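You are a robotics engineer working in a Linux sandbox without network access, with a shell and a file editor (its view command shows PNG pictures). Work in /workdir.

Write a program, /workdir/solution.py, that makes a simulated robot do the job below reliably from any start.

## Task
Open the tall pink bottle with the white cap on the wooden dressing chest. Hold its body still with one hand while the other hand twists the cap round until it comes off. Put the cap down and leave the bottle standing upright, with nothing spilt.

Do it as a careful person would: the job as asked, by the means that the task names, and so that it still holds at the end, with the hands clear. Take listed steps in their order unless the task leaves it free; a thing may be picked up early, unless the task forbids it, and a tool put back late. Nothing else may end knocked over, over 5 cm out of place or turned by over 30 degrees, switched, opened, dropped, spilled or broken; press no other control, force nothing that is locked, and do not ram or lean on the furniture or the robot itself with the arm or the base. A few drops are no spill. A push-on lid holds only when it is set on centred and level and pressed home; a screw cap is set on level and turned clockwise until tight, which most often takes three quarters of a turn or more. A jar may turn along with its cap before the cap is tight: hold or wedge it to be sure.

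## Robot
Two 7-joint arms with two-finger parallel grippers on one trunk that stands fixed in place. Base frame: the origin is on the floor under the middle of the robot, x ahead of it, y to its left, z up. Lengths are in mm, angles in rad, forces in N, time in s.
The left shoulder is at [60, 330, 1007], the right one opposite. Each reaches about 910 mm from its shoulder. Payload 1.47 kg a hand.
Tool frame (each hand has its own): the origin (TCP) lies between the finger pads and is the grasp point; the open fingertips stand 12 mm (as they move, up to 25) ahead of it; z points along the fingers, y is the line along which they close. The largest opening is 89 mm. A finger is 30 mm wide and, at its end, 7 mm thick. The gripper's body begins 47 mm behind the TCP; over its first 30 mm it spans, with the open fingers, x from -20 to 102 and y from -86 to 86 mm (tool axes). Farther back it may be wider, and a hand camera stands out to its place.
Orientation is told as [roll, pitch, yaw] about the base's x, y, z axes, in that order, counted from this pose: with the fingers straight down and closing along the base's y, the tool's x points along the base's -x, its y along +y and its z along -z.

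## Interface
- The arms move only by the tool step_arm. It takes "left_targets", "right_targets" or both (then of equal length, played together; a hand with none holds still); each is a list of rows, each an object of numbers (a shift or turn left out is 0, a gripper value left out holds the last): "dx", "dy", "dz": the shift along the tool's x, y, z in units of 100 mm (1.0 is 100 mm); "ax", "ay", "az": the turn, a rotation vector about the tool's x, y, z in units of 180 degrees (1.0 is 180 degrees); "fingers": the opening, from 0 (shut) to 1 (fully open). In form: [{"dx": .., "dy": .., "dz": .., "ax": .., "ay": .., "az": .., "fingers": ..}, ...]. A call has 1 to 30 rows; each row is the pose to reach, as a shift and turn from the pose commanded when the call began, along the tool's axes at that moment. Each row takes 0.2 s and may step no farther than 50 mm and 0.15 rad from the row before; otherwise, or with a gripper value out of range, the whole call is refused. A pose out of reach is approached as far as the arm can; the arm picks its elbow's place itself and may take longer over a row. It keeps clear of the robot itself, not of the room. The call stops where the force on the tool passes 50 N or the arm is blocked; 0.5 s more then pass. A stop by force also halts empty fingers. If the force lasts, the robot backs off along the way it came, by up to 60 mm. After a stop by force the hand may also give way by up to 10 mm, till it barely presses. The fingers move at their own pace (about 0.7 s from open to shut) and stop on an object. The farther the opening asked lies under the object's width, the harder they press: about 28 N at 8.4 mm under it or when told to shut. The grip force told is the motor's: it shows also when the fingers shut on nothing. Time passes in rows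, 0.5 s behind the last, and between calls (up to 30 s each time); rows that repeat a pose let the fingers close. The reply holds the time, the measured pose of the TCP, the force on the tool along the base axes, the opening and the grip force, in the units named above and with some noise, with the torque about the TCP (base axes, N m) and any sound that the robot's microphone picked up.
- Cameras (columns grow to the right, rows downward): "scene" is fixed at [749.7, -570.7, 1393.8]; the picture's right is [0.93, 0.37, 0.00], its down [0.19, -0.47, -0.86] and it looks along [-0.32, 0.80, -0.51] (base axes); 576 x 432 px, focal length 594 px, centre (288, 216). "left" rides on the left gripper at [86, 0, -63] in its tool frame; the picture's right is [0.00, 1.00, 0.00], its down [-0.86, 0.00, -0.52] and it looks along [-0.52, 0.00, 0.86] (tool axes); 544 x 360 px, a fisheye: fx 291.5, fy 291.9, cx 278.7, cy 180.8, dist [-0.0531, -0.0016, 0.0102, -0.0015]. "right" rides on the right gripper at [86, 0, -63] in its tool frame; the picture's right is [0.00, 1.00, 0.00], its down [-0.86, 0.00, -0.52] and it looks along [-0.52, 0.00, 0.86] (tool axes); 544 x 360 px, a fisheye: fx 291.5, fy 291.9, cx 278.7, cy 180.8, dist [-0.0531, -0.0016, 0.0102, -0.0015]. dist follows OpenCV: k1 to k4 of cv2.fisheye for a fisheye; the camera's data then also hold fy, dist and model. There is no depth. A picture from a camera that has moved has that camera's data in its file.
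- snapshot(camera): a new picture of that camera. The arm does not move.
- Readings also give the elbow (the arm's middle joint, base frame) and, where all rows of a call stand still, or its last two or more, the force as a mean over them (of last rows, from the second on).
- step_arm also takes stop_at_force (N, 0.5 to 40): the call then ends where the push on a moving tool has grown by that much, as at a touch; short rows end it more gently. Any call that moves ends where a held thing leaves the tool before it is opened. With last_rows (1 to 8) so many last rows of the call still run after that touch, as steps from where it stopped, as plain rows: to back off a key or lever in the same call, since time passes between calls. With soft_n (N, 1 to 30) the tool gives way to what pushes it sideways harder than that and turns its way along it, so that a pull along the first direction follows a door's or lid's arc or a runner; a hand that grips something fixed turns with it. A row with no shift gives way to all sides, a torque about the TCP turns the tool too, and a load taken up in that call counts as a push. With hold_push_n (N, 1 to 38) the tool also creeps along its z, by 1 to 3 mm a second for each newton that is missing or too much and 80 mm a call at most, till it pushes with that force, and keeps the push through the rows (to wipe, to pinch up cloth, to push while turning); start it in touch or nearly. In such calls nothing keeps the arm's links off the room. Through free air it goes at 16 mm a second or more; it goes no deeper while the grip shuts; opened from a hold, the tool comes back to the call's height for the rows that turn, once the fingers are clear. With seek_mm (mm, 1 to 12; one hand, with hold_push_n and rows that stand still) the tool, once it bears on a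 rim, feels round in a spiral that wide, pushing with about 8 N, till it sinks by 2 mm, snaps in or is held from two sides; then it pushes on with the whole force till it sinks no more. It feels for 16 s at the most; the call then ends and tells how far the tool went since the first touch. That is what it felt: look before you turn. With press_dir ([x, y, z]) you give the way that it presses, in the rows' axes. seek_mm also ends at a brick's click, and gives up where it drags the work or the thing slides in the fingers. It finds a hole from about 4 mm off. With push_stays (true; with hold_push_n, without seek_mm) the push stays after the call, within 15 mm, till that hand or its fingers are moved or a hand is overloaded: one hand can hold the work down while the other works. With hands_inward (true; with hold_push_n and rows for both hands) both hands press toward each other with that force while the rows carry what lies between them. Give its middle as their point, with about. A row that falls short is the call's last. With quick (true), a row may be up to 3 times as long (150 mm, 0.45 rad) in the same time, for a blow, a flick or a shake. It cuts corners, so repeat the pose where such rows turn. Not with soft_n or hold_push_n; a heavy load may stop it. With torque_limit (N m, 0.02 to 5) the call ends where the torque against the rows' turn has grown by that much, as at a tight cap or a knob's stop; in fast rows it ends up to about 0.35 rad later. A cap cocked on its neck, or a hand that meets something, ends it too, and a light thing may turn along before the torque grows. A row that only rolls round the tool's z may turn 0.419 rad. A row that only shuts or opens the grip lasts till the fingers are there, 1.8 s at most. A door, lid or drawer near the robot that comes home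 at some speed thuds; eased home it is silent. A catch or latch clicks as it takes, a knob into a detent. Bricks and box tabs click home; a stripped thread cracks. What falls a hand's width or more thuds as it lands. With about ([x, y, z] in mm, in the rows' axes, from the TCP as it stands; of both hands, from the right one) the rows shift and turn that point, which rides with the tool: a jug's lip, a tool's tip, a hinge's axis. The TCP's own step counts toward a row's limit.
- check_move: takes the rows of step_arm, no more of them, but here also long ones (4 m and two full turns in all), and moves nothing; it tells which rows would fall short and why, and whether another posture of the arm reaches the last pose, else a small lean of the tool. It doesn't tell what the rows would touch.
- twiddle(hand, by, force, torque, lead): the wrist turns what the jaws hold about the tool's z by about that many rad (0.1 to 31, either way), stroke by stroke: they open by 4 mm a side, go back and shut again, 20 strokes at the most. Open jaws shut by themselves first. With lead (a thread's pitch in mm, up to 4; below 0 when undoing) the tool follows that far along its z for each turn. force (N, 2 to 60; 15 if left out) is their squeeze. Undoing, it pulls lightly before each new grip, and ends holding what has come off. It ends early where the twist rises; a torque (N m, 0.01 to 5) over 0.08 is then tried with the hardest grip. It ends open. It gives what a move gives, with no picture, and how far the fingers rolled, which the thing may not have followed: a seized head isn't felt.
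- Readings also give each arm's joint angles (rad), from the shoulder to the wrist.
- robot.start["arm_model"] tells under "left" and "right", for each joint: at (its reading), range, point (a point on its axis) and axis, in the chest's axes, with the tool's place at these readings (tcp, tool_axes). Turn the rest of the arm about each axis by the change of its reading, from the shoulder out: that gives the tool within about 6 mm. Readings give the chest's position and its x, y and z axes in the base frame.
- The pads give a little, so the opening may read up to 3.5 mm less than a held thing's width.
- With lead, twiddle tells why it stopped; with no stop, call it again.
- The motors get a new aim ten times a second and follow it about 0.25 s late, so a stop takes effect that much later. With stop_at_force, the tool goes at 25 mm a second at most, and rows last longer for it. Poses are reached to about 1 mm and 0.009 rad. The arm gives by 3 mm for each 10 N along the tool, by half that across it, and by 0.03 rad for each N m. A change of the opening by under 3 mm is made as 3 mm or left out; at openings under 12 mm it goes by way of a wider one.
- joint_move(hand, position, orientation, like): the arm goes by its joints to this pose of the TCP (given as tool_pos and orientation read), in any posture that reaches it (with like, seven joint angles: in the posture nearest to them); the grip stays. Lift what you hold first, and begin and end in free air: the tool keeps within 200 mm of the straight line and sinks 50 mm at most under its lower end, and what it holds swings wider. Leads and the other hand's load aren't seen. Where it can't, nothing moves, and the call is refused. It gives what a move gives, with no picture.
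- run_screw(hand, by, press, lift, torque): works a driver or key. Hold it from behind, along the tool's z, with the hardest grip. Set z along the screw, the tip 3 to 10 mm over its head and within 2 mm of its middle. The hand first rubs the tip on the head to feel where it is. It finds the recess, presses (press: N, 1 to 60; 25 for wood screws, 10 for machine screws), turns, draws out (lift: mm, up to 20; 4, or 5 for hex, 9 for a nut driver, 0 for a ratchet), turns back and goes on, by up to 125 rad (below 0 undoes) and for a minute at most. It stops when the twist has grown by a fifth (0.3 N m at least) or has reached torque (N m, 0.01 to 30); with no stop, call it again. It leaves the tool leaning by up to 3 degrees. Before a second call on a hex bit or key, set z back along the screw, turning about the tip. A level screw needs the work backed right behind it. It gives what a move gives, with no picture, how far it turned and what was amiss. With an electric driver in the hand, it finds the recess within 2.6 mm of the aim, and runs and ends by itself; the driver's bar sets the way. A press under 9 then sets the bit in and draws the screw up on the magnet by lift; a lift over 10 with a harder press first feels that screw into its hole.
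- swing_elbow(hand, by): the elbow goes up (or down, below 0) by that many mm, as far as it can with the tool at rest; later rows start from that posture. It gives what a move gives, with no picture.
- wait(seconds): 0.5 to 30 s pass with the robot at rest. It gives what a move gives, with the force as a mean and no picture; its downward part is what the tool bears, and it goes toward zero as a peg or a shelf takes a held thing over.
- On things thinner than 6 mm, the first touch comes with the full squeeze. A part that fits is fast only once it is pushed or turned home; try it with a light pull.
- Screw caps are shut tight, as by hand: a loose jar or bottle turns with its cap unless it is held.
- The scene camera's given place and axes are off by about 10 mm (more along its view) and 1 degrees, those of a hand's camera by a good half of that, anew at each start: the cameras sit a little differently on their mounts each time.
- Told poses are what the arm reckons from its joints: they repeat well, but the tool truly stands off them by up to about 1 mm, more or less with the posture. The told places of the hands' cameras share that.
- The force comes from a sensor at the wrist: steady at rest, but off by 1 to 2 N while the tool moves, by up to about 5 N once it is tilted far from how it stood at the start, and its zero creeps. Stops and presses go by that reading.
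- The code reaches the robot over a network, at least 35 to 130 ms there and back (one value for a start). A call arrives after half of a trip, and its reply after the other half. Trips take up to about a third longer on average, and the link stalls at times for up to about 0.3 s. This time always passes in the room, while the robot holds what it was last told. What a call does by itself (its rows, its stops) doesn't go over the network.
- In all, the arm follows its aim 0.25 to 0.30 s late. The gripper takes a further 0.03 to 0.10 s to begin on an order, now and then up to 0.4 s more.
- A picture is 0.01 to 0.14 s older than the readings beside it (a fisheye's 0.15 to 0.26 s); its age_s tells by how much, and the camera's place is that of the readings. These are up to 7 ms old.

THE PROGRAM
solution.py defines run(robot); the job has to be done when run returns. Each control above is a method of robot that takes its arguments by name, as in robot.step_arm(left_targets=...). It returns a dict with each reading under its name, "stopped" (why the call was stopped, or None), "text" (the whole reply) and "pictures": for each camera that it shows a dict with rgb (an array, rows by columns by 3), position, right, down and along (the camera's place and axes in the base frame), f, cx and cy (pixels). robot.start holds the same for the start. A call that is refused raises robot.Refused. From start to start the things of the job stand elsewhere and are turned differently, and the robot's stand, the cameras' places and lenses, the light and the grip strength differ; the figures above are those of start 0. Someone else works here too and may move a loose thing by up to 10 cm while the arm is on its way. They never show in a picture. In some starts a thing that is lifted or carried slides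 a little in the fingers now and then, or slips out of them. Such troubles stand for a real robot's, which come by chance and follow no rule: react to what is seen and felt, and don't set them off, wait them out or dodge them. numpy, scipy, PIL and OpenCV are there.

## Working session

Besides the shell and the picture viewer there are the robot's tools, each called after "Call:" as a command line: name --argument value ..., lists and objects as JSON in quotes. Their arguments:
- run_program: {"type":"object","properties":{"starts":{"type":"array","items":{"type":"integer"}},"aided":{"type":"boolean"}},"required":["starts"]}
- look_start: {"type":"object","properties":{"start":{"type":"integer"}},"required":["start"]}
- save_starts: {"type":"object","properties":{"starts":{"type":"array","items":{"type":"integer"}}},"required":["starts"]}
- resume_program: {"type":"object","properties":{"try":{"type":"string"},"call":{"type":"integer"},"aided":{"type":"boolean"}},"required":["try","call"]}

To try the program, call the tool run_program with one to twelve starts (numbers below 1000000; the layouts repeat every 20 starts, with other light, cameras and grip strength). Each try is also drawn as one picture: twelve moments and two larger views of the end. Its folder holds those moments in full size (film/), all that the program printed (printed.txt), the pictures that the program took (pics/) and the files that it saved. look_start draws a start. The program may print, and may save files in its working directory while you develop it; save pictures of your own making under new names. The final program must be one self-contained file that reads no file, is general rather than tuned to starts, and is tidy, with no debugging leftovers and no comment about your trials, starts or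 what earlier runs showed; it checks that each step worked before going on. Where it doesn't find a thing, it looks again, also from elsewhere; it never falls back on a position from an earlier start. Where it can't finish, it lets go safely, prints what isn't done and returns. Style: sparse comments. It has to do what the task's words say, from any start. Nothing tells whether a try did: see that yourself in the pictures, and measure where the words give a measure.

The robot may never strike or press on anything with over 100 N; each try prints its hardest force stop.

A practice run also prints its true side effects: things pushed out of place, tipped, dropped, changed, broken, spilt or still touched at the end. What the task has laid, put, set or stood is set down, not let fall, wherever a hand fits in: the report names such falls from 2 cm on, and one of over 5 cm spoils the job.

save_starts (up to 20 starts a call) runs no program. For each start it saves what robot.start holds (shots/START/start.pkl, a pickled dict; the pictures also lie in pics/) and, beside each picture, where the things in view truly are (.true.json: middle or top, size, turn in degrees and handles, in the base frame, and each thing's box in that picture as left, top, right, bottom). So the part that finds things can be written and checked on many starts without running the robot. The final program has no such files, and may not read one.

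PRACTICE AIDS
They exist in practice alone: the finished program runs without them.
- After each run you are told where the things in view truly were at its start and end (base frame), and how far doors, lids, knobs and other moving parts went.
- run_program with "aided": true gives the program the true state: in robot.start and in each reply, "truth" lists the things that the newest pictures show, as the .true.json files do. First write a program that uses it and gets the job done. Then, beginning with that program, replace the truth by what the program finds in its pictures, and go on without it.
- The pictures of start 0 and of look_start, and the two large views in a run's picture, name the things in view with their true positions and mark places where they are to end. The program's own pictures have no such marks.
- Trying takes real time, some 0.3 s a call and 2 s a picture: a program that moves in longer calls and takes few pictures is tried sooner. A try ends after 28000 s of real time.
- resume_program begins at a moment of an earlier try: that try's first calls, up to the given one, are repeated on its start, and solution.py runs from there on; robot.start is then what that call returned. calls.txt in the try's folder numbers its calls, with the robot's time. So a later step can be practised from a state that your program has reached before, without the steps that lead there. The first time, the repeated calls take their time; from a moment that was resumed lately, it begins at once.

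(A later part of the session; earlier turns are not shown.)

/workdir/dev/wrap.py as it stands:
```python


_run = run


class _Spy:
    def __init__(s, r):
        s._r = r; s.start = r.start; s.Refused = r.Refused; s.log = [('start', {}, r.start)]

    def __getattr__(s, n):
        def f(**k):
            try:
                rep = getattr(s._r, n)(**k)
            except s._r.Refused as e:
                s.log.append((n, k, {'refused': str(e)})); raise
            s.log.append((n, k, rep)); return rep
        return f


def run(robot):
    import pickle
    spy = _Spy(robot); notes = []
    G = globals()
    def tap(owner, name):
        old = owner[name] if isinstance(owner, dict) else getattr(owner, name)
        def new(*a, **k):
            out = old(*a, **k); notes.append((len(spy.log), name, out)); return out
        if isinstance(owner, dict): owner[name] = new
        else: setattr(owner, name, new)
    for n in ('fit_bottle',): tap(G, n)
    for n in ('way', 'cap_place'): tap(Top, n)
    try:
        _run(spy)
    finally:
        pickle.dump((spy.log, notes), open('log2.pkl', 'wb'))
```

```bash
cd /workdir/dev; cp main.py ../solution.py; python3 show.py 015_start232 74 125 | cut -c1-75,110-150 | grep -v "^[0-9]* joint"; echo; python3 show.py 015_start239 | grep -E "g(1|2)[0-9] |g[5-9] " | cut -c1-75,110-150
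```

```text
75 snapshot right [625.0, -78.0, 864.0] 0 [712.0, -160.0, 808.0] [] 
76 step_ l 2 t136 [619.4 -76.  862.1] w 88.3 g0 F [1.3 1.  0.7] q [ 0.2  0.
77 step_ l 8 t138 [512.7 -47.1 862.1] w 88.3 g0 F [1.3 1.  0.5] q [ 0.2  0.
78 step_ r 5 t139 [ 649.6 -176.1 1049.5] w 88.7 g0 F [ 0.6  0.  -0.1] q [ 0   
80 step_ l 7 t144 [ 513.3  -47.  1050.2] w 88.3 g0 F [1.3 1.  0.5] q [ 0.1 
83 snapshot right [625.0, -78.0, 864.0] 0 [712.0, -160.0, 808.0] [] 
85 snapshot left [625.0, -78.0, 864.0] 0 [712.0, -160.0, 808.0] [array([625
86 step_ r 7 t153 [ 554.3 -108.4 1015.7] w 88.7 g0 F [-0.5 -0.1 -1.8] q [ 0   
88 snapshot right [625.0, -78.0, 864.0] 0 [712.0, -160.0, 808.0] [array([62
89 step_ r 6 t156 [592.8 -90.  969.7] w 88.7 g0 F [-0.5  0.1 -1.7] q [ 0.3 
91 snapshot right [625.0, -78.0, 864.0] 0 [712.0, -160.0, 808.0] [array([62
92 step_ r 7 t160 [621.8 -78.1 938.1] w 88.7 g0 F [-0.6  0.1 -1.7] q [ 0.5 
94 step_ r 2 t163 [621.7 -78.  938.4] w 25.7 g28 F [-0.3 -0.2 -1.2] q [ 0.5 
95 step_ r 3 t164 [621.6 -78.4 952.5] w 25.7 g28 F [-0.2  0.  -3.6] q [ 0.4 
96 step_ r 6 t166 [641.8 -76.3 951.5] w 0.0 g22 F [-0.2 -0.3 -1.8] q [ 0.3 pped in row 6 (right hand): the force on 
97 step_ r 2 t167 [642.3 -76.2 952.6] w 88.3 g0 F [-0.4  0.  -1.9] q [ 0.3 
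98 step_ r 7 t169 [ 570.2 -105.7 1029.5] w 88.3 g0 F [ 0.  -0.2 -1.9] q [ 0   
100 snapshot right [638.0, -78.0, 864.0] 0 [712.0, -160.0, 808.0] [array([6
101 step_ r 6 t172 [606.4 -90.8 970. ] w 88.3 g0 F [-0.3 -0.2 -1.7] q [ 0.2 
103 snapshot right [638.0, -78.0, 864.0] 0 [712.0, -160.0, 808.0] [array([6
104 step_ r 7 t176 [634.6 -79.4 938.5] w 88.3 g0 F [-0.4  0.  -1.7] q [ 0.3 
106 step_ r 2 t179 [634.4 -79.4 938.5] w 25.1 g28 F [-0.4 -0.1 -1.8] q [ 0.  
107 step_ r 3 t180 [634.2 -78.6 952. ] w 25.1 g28 F [-0.3 -0.1 -3.6] q [ 0.  
108 step_ r 6 t182 [657.6 -75.9 952.8] w 25.1 g28 F [-0.3 -0.5 -3.3] q [ 0.  
109 step_ r 5 t184 [677.2 -69.  952. ] w 25.1 g28 F [-0.5 -0.2 -3.4] q [ 0.  
110 step_ r 6 t186 [700.7 -66.  951.5] w 25.1 g28 F [-0.5 -0.5 -3.6] q [ 0.  
111 step_ r 6 t188 [726.1 -64.9 952.5] w 25.1 g28 F [-0.3 -0.5 -3.5] q [ 0.  
112 step_ r 6 t190 [748.6 -57.3 951.8] w 25.1 g28 F [-0.3 -0.4 -3.5] q [ 0.  
113 step_ r 5 t192 [765.5 -41.5 951.7] w 25.1 g28 F [-0.1 -0.1 -3.5] q [ 0.  
114 step_ r 6 t194 [787.3 -21.1 952.1] w 25.1 g28 F [-0.4 -0.3 -3.3] q [ 0.  
115 step_ r 11 t196 [787.2 -21.1 938.7] w 25.1 g28 F [-0.2 -0.4 -1.8] q [ 0stopped in row 9 (right hand): the force 
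116 step_ r 2 t197 [787.1 -20.9 938.6] w 88.3 g0 F [-0.3 -0.3 -1.9] q [ 0.2 
117 step_ r 7 t199 [ 715.1  -51.3 1016.7] w 88.3 g0 F [-0.2  0.  -2. ] q [     
119 snapshot right [791.0, -20.0, 864.0] 0 [712.0, -160.0, 808.0] [array([7

15 step_ r 2 t22 [ 757.6 -116.5  931.4] w 31.2 g28 F [ 0.  -1.3  0.4] q [ 0   
16 step_ r 3 t24 [ 757.  -116.1  946.2] w 31.2 g27 F [-0.6 -0.1  0.9] q [ 0   
17 step_ r 11 t25 [ 756.9 -116.   946.2] w 31.2 g28 F [0.2 0.1 0.9] q [ 0.3opped in row 3 (right hand): the force on
27 step_ r 2 t38 [ 757.4 -115.4  931. ] w 31.2 g28 F [-0.6 -0.4  1.6] q [ 0   
28 step_ r 3 t39 [ 758.2 -115.1  944.5] w 31.2 g28 F [-0.1 -0.3 -1.8] q [ 0   
29 step_ r 5 t41 [ 736.5 -116.1  944. ] w 31.2 g28 F [-0.3 -0.4 -1.4] q [ 0   
30 step_ r 6 t42 [ 713.  -109.   945.5] w 31.2 g28 F [-0.1 -0.4 -1.8] q [ 0   
31 step_ r 6 t44 [ 689.2 -105.1  944. ] w 31.2 g27 F [-0.2 -0.4 -1.3] q [ 0   
32 step_ r 6 t46 [ 664.9 -105.6  944.7] w 31.2 g28 F [ 0.3  0.1 -1.3] q [ 0   
33 step_ r 6 t48 [641.6 -99.8 944.5] w 31.2 g29 F [-0.1  0.1 -1.2] q [ 0.7 
34 step_ r 6 t50 [621.  -80.8 944.3] w 31.2 g28 F [ 0.  -0.6 -1.2] q [ 1.  
35 step_ r 11 t52 [621.2 -80.5 930.9] w 31.2 g28 F [ 0.2  0.2 -0.1] q [ 0.9opped in row 9 (right hand): the force on
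53 step_ l 2 t79 [616.5 -79.2 862.1] w 44.4 g28 F [-0.2 -0.5 -0.4] q [ 0.2 
62 step_ r 2 t90 [623.  -80.5 937.7] w 31.2 g27 F [-0.7  1.3  0.6] q [ 0.3 
63 twidd r 0 t113 [623.6 -80.7 945.9] w 31.2 g27 F [0.2 0.1 0.3] q [-0.1  0s come off its thread and is still held -
64 step_ r 5 t115 [624.2 -81.9 970.3] w 31.2 g28 F [ 0.2 -0.3 -0.1] q [-0.  
65 step_ r 5 t117 [ 688.3 -187.3  970. ] w 31.2 g28 F [-0.1 -0.2  0.3] q [-    
66 step_ r 5 t118 [ 688.2 -188.7  840.2] w 31.2 g28 F [-0.1  0.   0. ] q [-    
67 step_ r 11 t120 [ 687.9 -188.8  825.4] w 31.2 g28 F [ 0.2 -0.3  0.9] q [] stopped in row 8 (right hand): the forc
91 step_ r 2 t155 [621.  -80.1 938.3] w 25.7 g28 F [ 0.3 -0.3  0.8] q [ 0.2 
92 step_ r 3 t156 [620.8 -80.5 951.3] w 25.7 g28 F [-0.2 -0.1 -1.3] q [ 0.1 
93 step_ r 5 t158 [641.8 -81.1 951.2] w 25.7 g28 F [-0.1  0.  -1.2] q [ 0.1 
94 step_ r 6 t160 [664.3 -88.7 951.7] w 25.7 g28 F [-0.2  0.1 -1.6] q [ 0.1 
95 step_ r 6 t162 [689.8 -92.3 952.1] w 25.7 g27 F [ 0.  -0.2 -1.6] q [ 0.  
96 step_ r 5 t164 [712.6 -93.  951. ] w 25.2 g28 F [-0.3 -0.5 -1.5] q [-0.  
97 step_ r 6 t165 [737.8 -97.4 951.3] w 25.2 g28 F [-0.3 -0.1 -1.6] q [-0.  
98 step_ r 6 t167 [ 756.4 -117.1  950.8] w 25.2 g28 F [-0.5 -0.2 -1.7] q [-    
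99 step_ r 11 t170 [ 756.9 -116.5  938.8] w 25.2 g27 F [ 0.  -0.5  0.6] q [] stopped in row 8 (right hand): the forc
```

```bash
cd /workdir/dev; cat main.py wrap.py > ../solution.py
```

```text
(no output)
```

Call:
run_program --starts '[301,302,303,304,305,307,313,314,316,321,327,333]' --aided true

```text
start 301: the program ran to its end; ended at 150 s after 85 calls; force stops 0; side effects: none; picture: runs/016_start301/film.png
truly, at the start (base frame, mm): rose water bottle middle [576.0, -18.0, 864.0], turned -68.0 degrees; rose water bottle cap middle [576.0, -18.0, 923.0], turned -68.0 degrees; laundry door lever middle [381.0, 458.0, 1021.0], turned to -0.0 degrees (shut 0.0, open 40.0); stand of gel nail tips middle [638.0, -335.0, 812.0], turned -90.0 degrees; nail polish bottle middle [756.0, -205.0, 835.0], turned -90.0 degrees; comb middle [598.0, 125.0, 802.0], turned -95.0 degrees; lipstick middle [816.0, -175.0, 836.0], turned -90.0 degrees
truly, at the end (base frame, mm): rose water bottle middle [576.0, -18.0, 864.0], turned -68.0 degrees; rose water bottle cap middle [679.0, -152.0, 808.0], turned -86.0 degrees; comb middle [598.0, 125.0, 802.0], turned -95.0 degrees; nail polish bottle middle [756.0, -205.0, 835.0], turned -90.0 degrees; hair dryer middle [790.0, 110.0, 840.0], turned -90.0 degrees; stand of gel nail tips middle [638.0, -335.0, 812.0], turned -90.0 degrees; lipstick middle [816.0, -175.0, 836.0], turned -90.0 degrees; laundry door middle [669.0, 469.0, 999.0], turned to 92.0 degrees (shut 0.0, open 100.0); laundry door lever middle [381.0, 458.0, 1021.0], turned to -0.0 degrees (shut 0.0, open 40.0); hair dryer switch middle [813.0, 150.0, 845.0], turned to -11.0 degrees (shut -11.0, open 11.0); dressing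 chest left top drawer middle [721.0, 117.0, 678.0], slid to 0.0 (shut 0.0, open 351.0)
truly, parts that move: laundry door lever turns from 0 (shut) to 40 (open) degrees: -0 at the start, -0 to -0 on the way, -0 at the end; laundry door turns from 0 (shut) to 100 (open) degrees: 92 at the start, 92 to 92 on the way, 92 at the end; hair dryer switch turns from -11 (shut) to 11 (open) degrees: -11 at the start, -11 to -11 on the way, -11 at the end; dressing chest left top drawer slides from 0 (shut) to 351 (open) mm: 0 at the start, 0 to 0 on the way, 0 at the end; dressing chest right top drawer slides from 0 (shut) to 351 (open) mm: 0 at the start, 0 to 0 on the way, 0 at the end; nail curing lamp start button slides from 0 (shut) to 3 (open) mm: -0 at the start, -0 to -0 on the way, -0 at the end; nail curing lamp wall switch turns from -11 (shut) to 11 (open) degrees: 11 at the start, 11 to 11 on the way, 11 at the end; dressing chest left third drawer slides from 0 (shut) to 351 (open) mm: 0 at the start, 0 to 0 on the way, 0 at the end
Done: the cap is off and put down, and the bottle stands upright in its place.

start 302: the program ran to its end; ended at 165 s after 94 calls; force stops 0; side effects: none; picture: runs/016_start302/film.png
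truly, at the start (base frame, mm): rose water bottle middle [659.0, 77.0, 864.0], turned -180.0 degrees; rose water bottle cap middle [659.0, 77.0, 923.0], turned -180.0 degrees; laundry door lever middle [431.0, 558.0, 1021.0], turned to -0.0 degrees (shut 0.0, open 40.0)
truly, at the end (base frame, mm): rose water bottle middle [660.0, 77.0, 864.0], turned -180.0 degrees; nail polish bottle middle [728.0, -46.0, 835.0], turned -90.0 degrees; lipstick middle [788.0, -16.0, 836.0], turned -90.0 degrees; comb middle [648.0, 225.0, 802.0], turned -95.0 degrees; rose water bottle cap middle [631.0, -234.0, 808.0], turned 160.0 degrees; hair dryer middle [841.0, 210.0, 840.0], turned -90.0 degrees; stand of gel nail tips middle [688.0, -235.0, 812.0], turned -90.0 degrees; hair dryer switch middle [863.0, 250.0, 845.0], turned to -11.0 degrees (shut -11.0, open 11.0); dressing chest left top drawer middle [771.0, 217.0, 678.0], slid to 0.0 (shut 0.0, open 351.0); dressing chest right top drawer middle [771.0, -167.0, 678.0], slid to 0.0 (shut 0.0, open 351.0); nail curing lamp start button middle [873.0, -280.0, 890.0], slid to -0.0 (shut 0.0, open 3.0); nail curing lamp middle [888.0, -235.0, 844.0], turned -90.0 degrees
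truly, parts that move: laundry door lever turns from 0 (shut) to 40 (open) degrees: -0 at the start, -0 to -0 on the way, -0 at the end; hair dryer switch turns from -11 (shut) to 11 (open) degrees: -11 at the start, -11 to -11 on the way, -11 at the end; dressing chest left top drawer slides from 0 (shut) to 351 (open) mm: 0 at the start, 0 to 0 on the way, 0 at the end; dressing chest right top drawer slides from 0 (shut) to 351 (open) mm: 0 at the start, 0 to 0 on the way, 0 at the end; nail curing lamp start button slides from 0 (shut) to 3 (open) mm: -0 at the start, -0 to -0 on the way, -0 at the end; dressing chest right third drawer slides from 0 (shut) to 351 (open) mm: 0 at the start, 0 to 0 on the way, 0 at the end; nail curing lamp wall switch turns from -11 (shut) to 11 (open) degrees: 11 at the start, 11 to 11 on the way, 11 at the end
Done: the cap is off and put down, and the bottle stands upright in its place.

start 303: the program ran to its end; ended at 155 s after 90 calls; force stops 0; side effects: none; picture: runs/016_start303/film.png
truly, at the start (base frame, mm): rose water bottle middle [695.0, 31.0, 864.0], turned -156.0 degrees; laundry door lever middle [381.0, 508.0, 1021.0], turned to -0.0 degrees (shut 0.0, open 40.0); nail polish bottle middle [591.0, -155.0, 835.0], turned -90.0 degrees; lipstick middle [651.0, -125.0, 836.0], turned -90.0 degrees; rose water bottle cap middle [695.0, 31.0, 923.0], turned -156.0 degrees; comb middle [598.0, 175.0, 802.0], turned -95.0 degrees; stand of gel nail tips middle [638.0, -285.0, 812.0], turned -90.0 degrees
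truly, at the end (base frame, mm): rose water bottle middle [695.0, 31.0, 864.0], turned -157.0 degrees; lipstick middle [651.0, -125.0, 836.0], turned -90.0 degrees; nail polish bottle middle [591.0, -155.0, 835.0], turned -90.0 degrees; rose water bottle cap middle [703.0, -128.0, 808.0], turned -10.0 degrees; comb middle [598.0, 175.0, 802.0], turned -95.0 degrees; hair dryer middle [791.0, 160.0, 840.0], turned -90.0 degrees; hair dryer switch middle [813.0, 200.0, 845.0], turned to -11.0 degrees (shut -11.0, open 11.0); stand of gel nail tips middle [638.0, -285.0, 812.0], turned -90.0 degrees; dressing chest left top drawer middle [721.0, 167.0, 678.0], slid to 0.0 (shut 0.0, open 351.0); nail curing lamp middle [838.0, -285.0, 844.0], turned -90.0 degrees; nail curing lamp start button middle [823.0, -330.0, 890.0], slid to -0.0 (shut 0.0, open 3.0); dressing chest right top drawer middle [721.0, -217.0, 678.0], slid to 0.0 (shut 0.0, open 351.0); hair dryer cord middle [972.0, 156.0, 819.0]; laundry door middle [669.0, 518.0, 999.0], turned to 92.0 degrees (shut 0.0, open 100.0); laundry door lever middle [381.0, 508.0, 1021.0], turned to -0.0 degrees (shut 0.0, open 40.0)
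truly, parts that move: laundry door lever turns from 0 (shut) to 40 (open) degrees: -0 at the start, -0 to -0 on the way, -0 at the end; nail curing lamp start button slides from 0 (shut) to 3 (open) mm: -0 at the start, -0 to -0 on the way, -0 at the end; laundry door turns from 0 (shut) to 100 (open) degrees: 92 at the start, 92 to 92 on the way, 92 at the end; hair dryer switch turns from -11 (shut) to 11 (open) degrees: -11 at the start, -11 to -11 on the way, -11 at the end; dressing chest left top drawer slides from 0 (shut) to 351 (open) mm: 0 at the start, 0 to 0 on the way, 0 at the end; dressing chest right top drawer slides from 0 (shut) to 351 (open) mm: 0 at the start, 0 to 0 on the way, 0 at the end; hair dryer wall switch turns from -11 (shut) to 11 (open) degrees: 11 at the start, 11 to 11 on the way, 11 at the end; dressing chest left third drawer slides from 0 (shut) to 351 (open) mm: 0 at the start, 0 to 0 on the way, 0 at the end
Done: the cap is off and put down, and the bottle stands upright in its place.

start 304: the program ran to its end; ended at 100 s after 52 calls; force stops 0; side effects: none; picture: runs/016_start304/film.png
truly, at the start (base frame, mm): rose water bottle middle [645.0, -123.0, 864.0], turned -89.0 degrees; rose water bottle cap middle [645.0, -123.0, 923.0], turned -89.0 degrees; comb middle [648.0, 175.0, 802.0], turned -95.0 degrees
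truly, at the end (base frame, mm): rose water bottle middle [644.0, -123.0, 864.0], turned -89.0 degrees; rose water bottle cap middle [630.0, -261.0, 808.0], turned -110.0 degrees; comb middle [648.0, 175.0, 802.0], turned -95.0 degrees; laundry door lever middle [431.0, 508.0, 1021.0], turned to -0.0 degrees (shut 0.0, open 40.0); stand of gel nail tips middle [688.0, -285.0, 812.0], turned -90.0 degrees; hair dryer middle [840.0, 160.0, 840.0], turned -90.0 degrees
truly, parts that move: laundry door lever turns from 0 (shut) to 40 (open) degrees: -0 at the start, -0 to -0 on the way, -0 at the end; nail curing lamp start button slides from 0 (shut) to 3 (open) mm: -0 at the start, -0 to -0 on the way, -0 at the end; dressing chest right top drawer slides from 0 (shut) to 351 (open) mm: 0 at the start, 0 to 0 on the way, 0 at the end; nail curing lamp wall switch turns from -11 (shut) to 11 (open) degrees: 11 at the start, 11 to 11 on the way, 11 at the end; hair dryer switch turns from -11 (shut) to 11 (open) degrees: -11 at the start, -11 to -11 on the way, -11 at the end; dressing chest left top drawer slides from 0 (shut) to 351 (open) mm: 0 at the start, 0 to 0 on the way, 0 at the end; dressing chest right third drawer slides from 0 (shut) to 351 (open) mm: 0 at the start, 0 to 0 on the way, 0 at the end
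Done: the cap is off and put down, and the bottle stands upright in its place.

start 305: the program ran to its end; ended at 145 s after 84 calls; force stops 0; side effects: none; picture: runs/016_start305/film.png
truly, at the start (base frame, mm): rose water bottle middle [675.0, -8.0, 864.0], turned 59.0 degrees; laundry door lever middle [431.0, 508.0, 1021.0], turned to -0.0 degrees (shut 0.0, open 40.0); rose water bottle cap middle [675.0, -8.0, 923.0], turned 59.0 degrees
truly, at the end (base frame, mm): rose water bottle middle [676.0, -7.0, 864.0], turned 59.0 degrees; nail polish bottle middle [728.0, -88.0, 835.0], turned -90.0 degrees; rose water bottle cap middle [641.0, -172.0, 808.0], turned 4.0 degrees; lipstick middle [788.0, -58.0, 836.0], turned -90.0 degrees; comb middle [648.0, 175.0, 802.0], turned -95.0 degrees; stand of gel nail tips middle [688.0, -285.0, 812.0], turned -90.0 degrees; hair dryer middle [840.0, 160.0, 840.0], turned -90.0 degrees; hair dryer switch middle [863.0, 200.0, 845.0], turned to -11.0 degrees (shut -11.0, open 11.0); nail curing lamp start button middle [873.0, -330.0, 890.0], slid to -0.0 (shut 0.0, open 3.0); dressing chest right top drawer middle [771.0, -217.0, 678.0], slid to 0.0 (shut 0.0, open 351.0); nail curing lamp middle [888.0, -285.0, 844.0], turned -90.0 degrees; laundry door lever middle [431.0, 508.0, 1021.0], turned to -0.0 degrees (shut 0.0, open 40.0); dressing chest left top drawer middle [771.0, 167.0, 678.0], slid to 0.0 (shut 0.0, open 351.0)
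truly, parts that move: laundry door lever turns from 0 (shut) to 40 (open) degrees: -0 at the start, -0 to -0 on the way, -0 at the end; hair dryer switch turns from -11 (shut) to 11 (open) degrees: -11 at the start, -11 to -11 on the way, -11 at the end; dressing chest right top drawer slides from 0 (shut) to 351 (open) mm: 0 at the start, 0 to 0 on the way, 0 at the end; nail curing lamp start button slides from 0 (shut) to 3 (open) mm: -0 at the start, -0 to -0 on the way, -0 at the end; dressing chest left top drawer slides from 0 (shut) to 351 (open) mm: 0 at the start, 0 to 0 on the way, 0 at the end; dressing chest left third drawer slides from 0 (shut) to 351 (open) mm: 0 at the start, 0 to 0 on the way, 0 at the end; nail curing lamp wall switch turns from -11 (shut) to 11 (open) degrees: 11 at the start, 11 to 11 on the way, 11 at the end; dressing chest right third drawer slides from 0 (shut) to 351 (open) mm: 0 at the start, 0 to 0 on the way, 0 at the end
Done: the cap is off and put down, and the bottle stands upright in its place.

start 307: the program ran to its end; ended at 103 s after 52 calls; force stops 0; side effects: none; picture: runs/016_start307/film.png
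truly, at the start (base frame, mm): rose water bottle middle [548.0, -125.0, 864.0], turned 12.0 degrees; rose water bottle cap middle [548.0, -125.0, 923.0], turned 12.0 degrees; comb middle [548.0, 225.0, 802.0], turned -95.0 degrees; stand of gel nail tips middle [588.0, -235.0, 812.0], turned -90.0 degrees; hair dryer middle [740.0, 210.0, 840.0], turned -90.0 degrees
truly, at the end (base frame, mm): rose water bottle middle [548.0, -124.0, 864.0], turned 12.0 degrees; nail curing lamp start button middle [773.0, -280.0, 890.0], slid to -0.0 (shut 0.0, open 3.0); stand of gel nail tips middle [588.0, -235.0, 812.0], turned -90.0 degrees; hair dryer middle [740.0, 210.0, 840.0], turned -90.0 degrees; comb middle [548.0, 225.0, 802.0], turned -95.0 degrees; hair dryer switch middle [763.0, 250.0, 845.0], turned to -11.0 degrees (shut -11.0, open 11.0); nail polish bottle middle [729.0, -105.0, 835.0], turned -90.0 degrees; nail curing lamp middle [788.0, -235.0, 844.0], turned -90.0 degrees; rose water bottle cap middle [640.0, -17.0, 808.0], turned -28.0 degrees
truly, parts that move: nail curing lamp start button slides from 0 (shut) to 3 (open) mm: -0 at the start, -0 to -0 on the way, -0 at the end; hair dryer switch turns from -11 (shut) to 11 (open) degrees: -11 at the start, -11 to -11 on the way, -11 at the end; dressing chest right top drawer slides from 0 (shut) to 351 (open) mm: 0 at the start, 0 to 0 on the way, 0 at the end; nail curing lamp wall switch turns from -11 (shut) to 11 (open) degrees: 11 at the start, 11 to 11 on the way, 11 at the end; dressing chest right third drawer slides from 0 (shut) to 351 (open) mm: 0 at the start, 0 to 0 on the way, 0 at the end; dressing chest left top drawer slides from 0 (shut) to 351 (open) mm: 0 at the start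, 0 to 0 on the way, 0 at the end; dressing chest left third drawer slides from 0 (shut) to 351 (open) mm: 0 at the start, 0 to 0 on the way, 0 at the end
Done: the cap is off and put down, and the bottle stands upright in its place.

start 313: the program ran to its end; ended at 98 s after 51 calls; force stops 0; side effects: none; picture: runs/016_start313/film.png
truly, at the start (base frame, mm): rose water bottle middle [562.0, -3.0, 864.0], turned -55.0 degrees; rose water bottle cap middle [562.0, -3.0, 923.0], turned -55.0 degrees; laundry door lever middle [381.0, 508.0, 1021.0], turned to -0.0 degrees (shut 0.0, open 40.0); comb middle [598.0, 175.0, 802.0], turned -95.0 degrees; nail polish bottle middle [678.0, -194.0, 835.0], turned -90.0 degrees; stand of gel nail tips middle [638.0, -285.0, 812.0], turned -90.0 degrees
truly, at the end (base frame, mm): rose water bottle middle [562.0, -4.0, 864.0], turned -55.0 degrees; nail polish bottle middle [678.0, -194.0, 835.0], turned -90.0 degrees; comb middle [598.0, 175.0, 802.0], turned -95.0 degrees; rose water bottle cap middle [628.0, -103.0, 808.0], turned -90.0 degrees; lipstick middle [738.0, -164.0, 836.0], turned -90.0 degrees; stand of gel nail tips middle [638.0, -285.0, 812.0], turned -90.0 degrees; hair dryer middle [791.0, 160.0, 840.0], turned -90.0 degrees; nail curing lamp start button middle [823.0, -330.0, 890.0], slid to -0.0 (shut 0.0, open 3.0); laundry door middle [669.0, 518.0, 999.0], turned to 92.0 degrees (shut 0.0, open 100.0); laundry door lever middle [381.0, 508.0, 1021.0], turned to -0.0 degrees (shut 0.0, open 40.0); hair dryer switch middle [813.0, 200.0, 845.0], turned to -11.0 degrees (shut -11.0, open 11.0)
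truly, parts that move: laundry door lever turns from 0 (shut) to 40 (open) degrees: -0 at the start, -0 to -0 on the way, -0 at the end; nail curing lamp start button slides from 0 (shut) to 3 (open) mm: -0 at the start, -0 to -0 on the way, -0 at the end; laundry door turns from 0 (shut) to 100 (open) degrees: 92 at the start, 92 to 92 on the way, 92 at the end; hair dryer switch turns from -11 (shut) to 11 (open) degrees: -11 at the start, -11 to -11 on the way, -11 at the end; dressing chest right top drawer slides from 0 (shut) to 351 (open) mm: 0 at the start, 0 to 0 on the way, 0 at the end; nail curing lamp wall switch turns from -11 (shut) to 11 (open) degrees: 11 at the start, 11 to 11 on the way, 11 at the end; dressing chest left top drawer slides from 0 (shut) to 351 (open) mm: 0 at the start, 0 to 0 on the way, 0 at the end; dressing chest left third drawer slides from 0 (shut) to 351 (open) mm: 0 at the start, 0 to 0 on the way, 0 at the end
Done: the cap is off and put down, and the bottle stands upright in its place.

start 314: the program ran to its end; ended at 145 s after 84 calls; force stops 0; side effects: none; picture: runs/016_start314/film.png
truly, at the start (base frame, mm): rose water bottle middle [669.0, -13.0, 864.0], turned 133.0 degrees; rose water bottle cap middle [669.0, -13.0, 923.0], turned 133.0 degrees; comb middle [598.0, 225.0, 802.0], turned -95.0 degrees; nail polish bottle middle [648.0, -105.0, 835.0], turned -90.0 degrees; stand of gel nail tips middle [638.0, -235.0, 812.0], turned -90.0 degrees; hair dryer middle [790.0, 210.0, 840.0], turned -90.0 degrees; lipstick middle [708.0, -75.0, 836.0], turned -90.0 degrees; laundry door lever middle [381.0, 558.0, 1021.0], turned to -0.0 degrees (shut 0.0, open 40.0); hair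 dryer switch middle [813.0, 250.0, 845.0], turned to -11.0 degrees (shut -11.0, open 11.0)
truly, at the end (base frame, mm): rose water bottle middle [670.0, -13.0, 864.0], turned 133.0 degrees; nail polish bottle middle [648.0, -105.0, 835.0], turned -90.0 degrees; lipstick middle [708.0, -75.0, 836.0], turned -90.0 degrees; rose water bottle cap middle [584.0, -164.0, 808.0], turned 97.0 degrees; stand of gel nail tips middle [638.0, -235.0, 812.0], turned -90.0 degrees; nail curing lamp start button middle [823.0, -280.0, 890.0], slid to -0.0 (shut 0.0, open 3.0); comb middle [598.0, 225.0, 802.0], turned -95.0 degrees; nail curing lamp middle [838.0, -235.0, 844.0], turned -90.0 degrees; hair dryer middle [790.0, 210.0, 840.0], turned -90.0 degrees; dressing chest right top drawer middle [721.0, -167.0, 678.0], slid to 0.0 (shut 0.0, open 351.0); hair dryer switch middle [813.0, 250.0, 845.0], turned to -11.0 degrees (shut -11.0, open 11.0); nail curing lamp plug middle [1019.0, -215.0, 980.0], turned -90.0 degrees; dressing chest left top drawer middle [721.0, 217.0, 678.0], slid to 0.0 (shut 0.0, open 351.0)
truly, parts that move: laundry door lever turns from 0 (shut) to 40 (open) degrees: -0 at the start, -0 to -0 on the way, -0 at the end; hair dryer switch turns from -11 (shut) to 11 (open) degrees: -11 at the start, -11 to -11 on the way, -11 at the end; nail curing lamp start button slides from 0 (shut) to 3 (open) mm: -0 at the start, -0 to -0 on the way, -0 at the end; dressing chest right top drawer slides from 0 (shut) to 351 (open) mm: 0 at the start, 0 to 0 on the way, 0 at the end; dressing chest left top drawer slides from 0 (shut) to 351 (open) mm: 0 at the start, 0 to 0 on the way, 0 at the end; nail curing lamp wall switch turns from -11 (shut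) to 11 (open) degrees: 11 at the start, 11 to 11 on the way, 11 at the end; dressing chest left third drawer slides from 0 (shut) to 351 (open) mm: 0 at the start, 0 to 0 on the way, 0 at the end; dressing chest right third drawer slides from 0 (shut) to 351 (open) mm: 0 at the start, 0 to 0 on the way, 0 at the end
Done: the cap is off and put down, and the bottle stands upright in its place.

start 316: the program ran to its end; ended at 159 s after 91 calls; force stops 0; side effects: none; picture: runs/016_start316/film.png
truly, at the start (base frame, mm): rose water bottle middle [783.0, -60.0, 864.0], turned 70.0 degrees; nail polish bottle middle [650.0, -155.0, 835.0], turned -90.0 degrees; lipstick middle [710.0, -125.0, 836.0], turned -90.0 degrees; stand of gel nail tips middle [688.0, -285.0, 812.0], turned -90.0 degrees; laundry door lever middle [431.0, 508.0, 1021.0], turned to -0.0 degrees (shut 0.0, open 40.0); rose water bottle cap middle [783.0, -60.0, 923.0], turned 70.0 degrees; comb middle [648.0, 175.0, 802.0], turned -95.0 degrees
truly, at the end (base frame, mm): rose water bottle middle [784.0, -61.0, 864.0], turned 70.0 degrees; lipstick middle [710.0, -125.0, 836.0], turned -90.0 degrees; nail polish bottle middle [650.0, -155.0, 835.0], turned -90.0 degrees; stand of gel nail tips middle [688.0, -285.0, 812.0], turned -90.0 degrees; rose water bottle cap middle [629.0, -276.0, 808.0], turned 53.0 degrees; nail curing lamp start button middle [873.0, -330.0, 890.0], slid to -0.0 (shut 0.0, open 3.0); nail curing lamp middle [888.0, -285.0, 844.0], turned -90.0 degrees; hair dryer middle [840.0, 160.0, 840.0], turned -90.0 degrees; comb middle [648.0, 175.0, 802.0], turned -95.0 degrees; dressing chest right top drawer middle [771.0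, -217.0, 678.0], slid to 0.0 (shut 0.0, open 351.0); hair dryer switch middle [863.0, 200.0, 845.0], turned to -11.0 degrees (shut -11.0, open 11.0); nail curing lamp plug middle [1069.0, -265.0, 980.0], turned -90.0 degrees; nail curing lamp cord middle [1035.0, -278.0, 846.0]; laundry door lever middle [431.0, 508.0, 1021.0], turned to -0.0 degrees (shut 0.0, open 40.0); dressing chest left top drawer middle [771.0, 167.0, 678.0], slid to 0.0 (shut 0.0, open 351.0); nail curing lamp wall switch middle [1068.0, -328.0, 980.0], turned to 11.0 degrees (shut -11.0, open 11.0)
truly, parts that move: laundry door lever turns from 0 (shut) to 40 (open) degrees: -0 at the start, -0 to -0 on the way, -0 at the end; nail curing lamp start button slides from 0 (shut) to 3 (open) mm: -0 at the start, -0 to -0 on the way, -0 at the end; dressing chest right top drawer slides from 0 (shut) to 351 (open) mm: 0 at the start, 0 to 0 on the way, 0 at the end; hair dryer switch turns from -11 (shut) to 11 (open) degrees: -11 at the start, -11 to -11 on the way, -11 at the end; dressing chest left top drawer slides from 0 (shut) to 351 (open) mm: 0 at the start, 0 to 0 on the way, 0 at the end; nail curing lamp wall switch turns from -11 (shut) to 11 (open) degrees: 11 at the start, 11 to 11 on the way, 11 at the end; dressing chest left third drawer slides from 0 (shut) to 351 (open) mm: 0 at the start, 0 to 0 on the way, 0 at the end; dressing chest right third drawer slides from 0 (shut) to 351 (open) mm: 0 at the start, 0 to 0 on the way, 0 at the end
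Done: the cap is off and put down, and the bottle stands upright in its place.

start 321: the program ran to its end; ended at 151 s after 86 calls; force stops 0; side effects: none; picture: runs/016_start321/film.png
truly, at the start (base frame, mm): rose water bottle middle [576.0, -18.0, 864.0], turned -68.0 degrees; laundry door lever middle [381.0, 458.0, 1021.0], turned to -0.0 degrees (shut 0.0, open 40.0); rose water bottle cap middle [576.0, -18.0, 923.0], turned -68.0 degrees; stand of gel nail tips middle [638.0, -335.0, 812.0], turned -90.0 degrees; comb middle [598.0, 125.0, 802.0], turned -95.0 degrees; nail polish bottle middle [756.0, -205.0, 835.0], turned -90.0 degrees
truly, at the end (base frame, mm): rose water bottle middle [577.0, -19.0, 864.0], turned -67.0 degrees; rose water bottle cap middle [676.0, -182.0, 808.0], turned -89.0 degrees; comb middle [598.0, 125.0, 802.0], turned -95.0 degrees; nail polish bottle middle [756.0, -205.0, 835.0], turned -90.0 degrees; hair dryer middle [790.0, 110.0, 840.0], turned -90.0 degrees; stand of gel nail tips middle [638.0, -335.0, 812.0], turned -90.0 degrees; lipstick middle [816.0, -175.0, 836.0], turned -90.0 degrees; laundry door middle [669.0, 469.0, 999.0], turned to 92.0 degrees (shut 0.0, open 100.0); laundry door lever middle [381.0, 458.0, 1021.0], turned to -0.0 degrees (shut 0.0, open 40.0); hair dryer switch middle [813.0, 150.0, 845.0], turned to -11.0 degrees (shut -11.0, open 11.0); dressing chest left top drawer middle [721.0, 117.0, 678.0], slid to 0.0 (shut 0.0, open 351.0); dressing chest right top drawer middle [721.0, -267.0, 678.0], slid to 0.0 (shut 0.0, open 351.0)
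truly, parts that move: laundry door lever turns from 0 (shut) to 40 (open) degrees: -0 at the start, -0 to -0 on the way, -0 at the end; laundry door turns from 0 (shut) to 100 (open) degrees: 92 at the start, 92 to 92 on the way, 92 at the end; hair dryer switch turns from -11 (shut) to 11 (open) degrees: -11 at the start, -11 to -11 on the way, -11 at the end; dressing chest left top drawer slides from 0 (shut) to 351 (open) mm: 0 at the start, 0 to 0 on the way, 0 at the end; dressing chest right top drawer slides from 0 (shut) to 351 (open) mm: 0 at the start, 0 to 0 on the way, 0 at the end; nail curing lamp start button slides from 0 (shut) to 3 (open) mm: -0 at the start, -0 to -0 on the way, -0 at the end; dressing chest left third drawer slides from 0 (shut) to 351 (open) mm: 0 at the start, 0 to 0 on the way, 0 at the end; nail curing lamp wall switch turns from -11 (shut) to 11 (open) degrees: 11 at the start, 11 to 11 on the way, 11 at the end
Done: the cap is off and put down, and the bottle stands upright in its place.

start 327: the program ran to its end; ended at 99 s after 52 calls; force stops 0; side effects: none; picture: runs/016_start327/film.png
truly, at the start (base frame, mm): rose water bottle middle [548.0, -125.0, 864.0], turned 12.0 degrees; rose water bottle cap middle [548.0, -125.0, 923.0], turned 12.0 degrees; comb middle [548.0, 225.0, 802.0], turned -95.0 degrees; stand of gel nail tips middle [588.0, -235.0, 812.0], turned -90.0 degrees; hair dryer middle [740.0, 210.0, 840.0], turned -90.0 degrees
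truly, at the end (base frame, mm): rose water bottle middle [548.0, -125.0, 864.0], turned 12.0 degrees; nail curing lamp start button middle [773.0, -280.0, 890.0], slid to -0.0 (shut 0.0, open 3.0); stand of gel nail tips middle [588.0, -235.0, 812.0], turned -90.0 degrees; hair dryer middle [740.0, 210.0, 840.0], turned -90.0 degrees; comb middle [548.0, 225.0, 802.0], turned -95.0 degrees; hair dryer switch middle [763.0, 250.0, 845.0], turned to -11.0 degrees (shut -11.0, open 11.0); nail polish bottle middle [729.0, -105.0, 835.0], turned -90.0 degrees; nail curing lamp middle [788.0, -235.0, 844.0], turned -90.0 degrees; rose water bottle cap middle [643.0, -24.0, 808.0], turned -31.0 degrees
truly, parts that move: nail curing lamp start button slides from 0 (shut) to 3 (open) mm: -0 at the start, -0 to -0 on the way, -0 at the end; hair dryer switch turns from -11 (shut) to 11 (open) degrees: -11 at the start, -11 to -11 on the way, -11 at the end; dressing chest right top drawer slides from 0 (shut) to 351 (open) mm: 0 at the start, 0 to 0 on the way, 0 at the end; nail curing lamp wall switch turns from -11 (shut) to 11 (open) degrees: 11 at the start, 11 to 11 on the way, 11 at the end; dressing chest right third drawer slides from 0 (shut) to 351 (open) mm: 0 at the start, 0 to 0 on the way, 0 at the end; dressing chest left top drawer slides from 0 (shut) to 351 (open) mm: 0 at the start, 0 to 0 on the way, 0 at the end
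Done: the cap is off and put down, and the bottle stands upright in its place.

start 333: the program ran to its end; ended at 100 s after 51 calls; force stops 0; side effects: none; picture: runs/016_start333/film.png
truly, at the start (base frame, mm): rose water bottle middle [562.0, -3.0, 864.0], turned -54.0 degrees; rose water bottle cap middle [562.0, -3.0, 923.0], turned -54.0 degrees; stand of gel nail tips middle [638.0, -285.0, 812.0], turned -90.0 degrees; nail polish bottle middle [678.0, -194.0, 835.0], turned -90.0 degrees; comb middle [598.0, 175.0, 802.0], turned -95.0 degrees; laundry door lever middle [381.0, 508.0, 1021.0], turned to -0.0 degrees (shut 0.0, open 40.0); lipstick middle [738.0, -164.0, 836.0], turned -90.0 degrees
truly, at the end (base frame, mm): rose water bottle middle [562.0, -3.0, 864.0], turned -55.0 degrees; nail polish bottle middle [678.0, -194.0, 835.0], turned -90.0 degrees; comb middle [598.0, 175.0, 802.0], turned -95.0 degrees; lipstick middle [738.0, -164.0, 836.0], turned -90.0 degrees; stand of gel nail tips middle [638.0, -285.0, 812.0], turned -90.0 degrees; hair dryer middle [790.0, 160.0, 840.0], turned -90.0 degrees; rose water bottle cap middle [680.0, -75.0, 808.0], turned -76.0 degrees; nail curing lamp start button middle [823.0, -330.0, 890.0], slid to -0.0 (shut 0.0, open 3.0); laundry door middle [669.0, 519.0, 999.0], turned to 92.0 degrees (shut 0.0, open 100.0); laundry door lever middle [381.0, 508.0, 1021.0], turned to -0.0 degrees (shut 0.0, open 40.0); hair dryer switch middle [813.0, 200.0, 845.0], turned to -11.0 degrees (shut -11.0, open 11.0)
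truly, parts that move: laundry door lever turns from 0 (shut) to 40 (open) degrees: -0 at the start, -0 to -0 on the way, -0 at the end; nail curing lamp start button slides from 0 (shut) to 3 (open) mm: -0 at the start, -0 to -0 on the way, -0 at the end; laundry door turns from 0 (shut) to 100 (open) degrees: 92 at the start, 92 to 92 on the way, 92 at the end; hair dryer switch turns from -11 (shut) to 11 (open) degrees: -11 at the start, -11 to -11 on the way, -11 at the end; dressing chest right top drawer slides from 0 (shut) to 351 (open) mm: 0 at the start, 0 to 0 on the way, 0 at the end; nail curing lamp wall switch turns from -11 (shut) to 11 (open) degrees: 11 at the start, 11 to 11 on the way, 11 at the end; dressing chest left top drawer slides from 0 (shut) to 351 (open) mm: 0 at the start, 0 to 0 on the way, 0 at the end; dressing chest left third drawer slides from 0 (shut) to 351 (open) mm: 0 at the start, 0 to 0 on the way, 0 at the end
Done: the cap is off and put down, and the bottle stands upright in its place.
```

```bash
cd /workdir/dev; cat > inj.py <<'E'

_run2 = run
def run(robot):
    b = [t for t in robot.start['truth'] if t['name'] == 'rose water bottle'][0]['centre']
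    plan = {730: [('face_bottle', 0, (60, 40)), ('hold_body', 0, (0, 45))],
            695: [('face_bottle', 0, (-17, -8)), ('hold_body', 0, (14, -6)), ('face_bottle', 2, (16, 8))],
            562: [('hold_body', 0, (-15, 8))],
            783: [('face_bottle', 0, (6, -17)), ('carry_bottle', 1, (25, 0)), ('hold_body', 0, (4, 15))]}
    plan = plan[min(plan, key=lambda x: abs(x - b[0]))]
    count = {}
    def hook(name):
        old = getattr(Job, name)
        def new(self, *a):
            n = count.get(name, 0); count[name] = n + 1
            for nm, k, d in plan:
                if nm == name and k == n:
                    print('inject', nm, k, d); self.foot = self.foot + [d[0], d[1], 0]
            return old(self, *a)
        setattr(Job, name, new)
    for name in ('face_bottle', 'hold_body', 'carry_bottle'): hook(name)
    _run2(robot)
E
cat main.py wrap.py inj.py > ../solution.py
```

```text
(no output)
```

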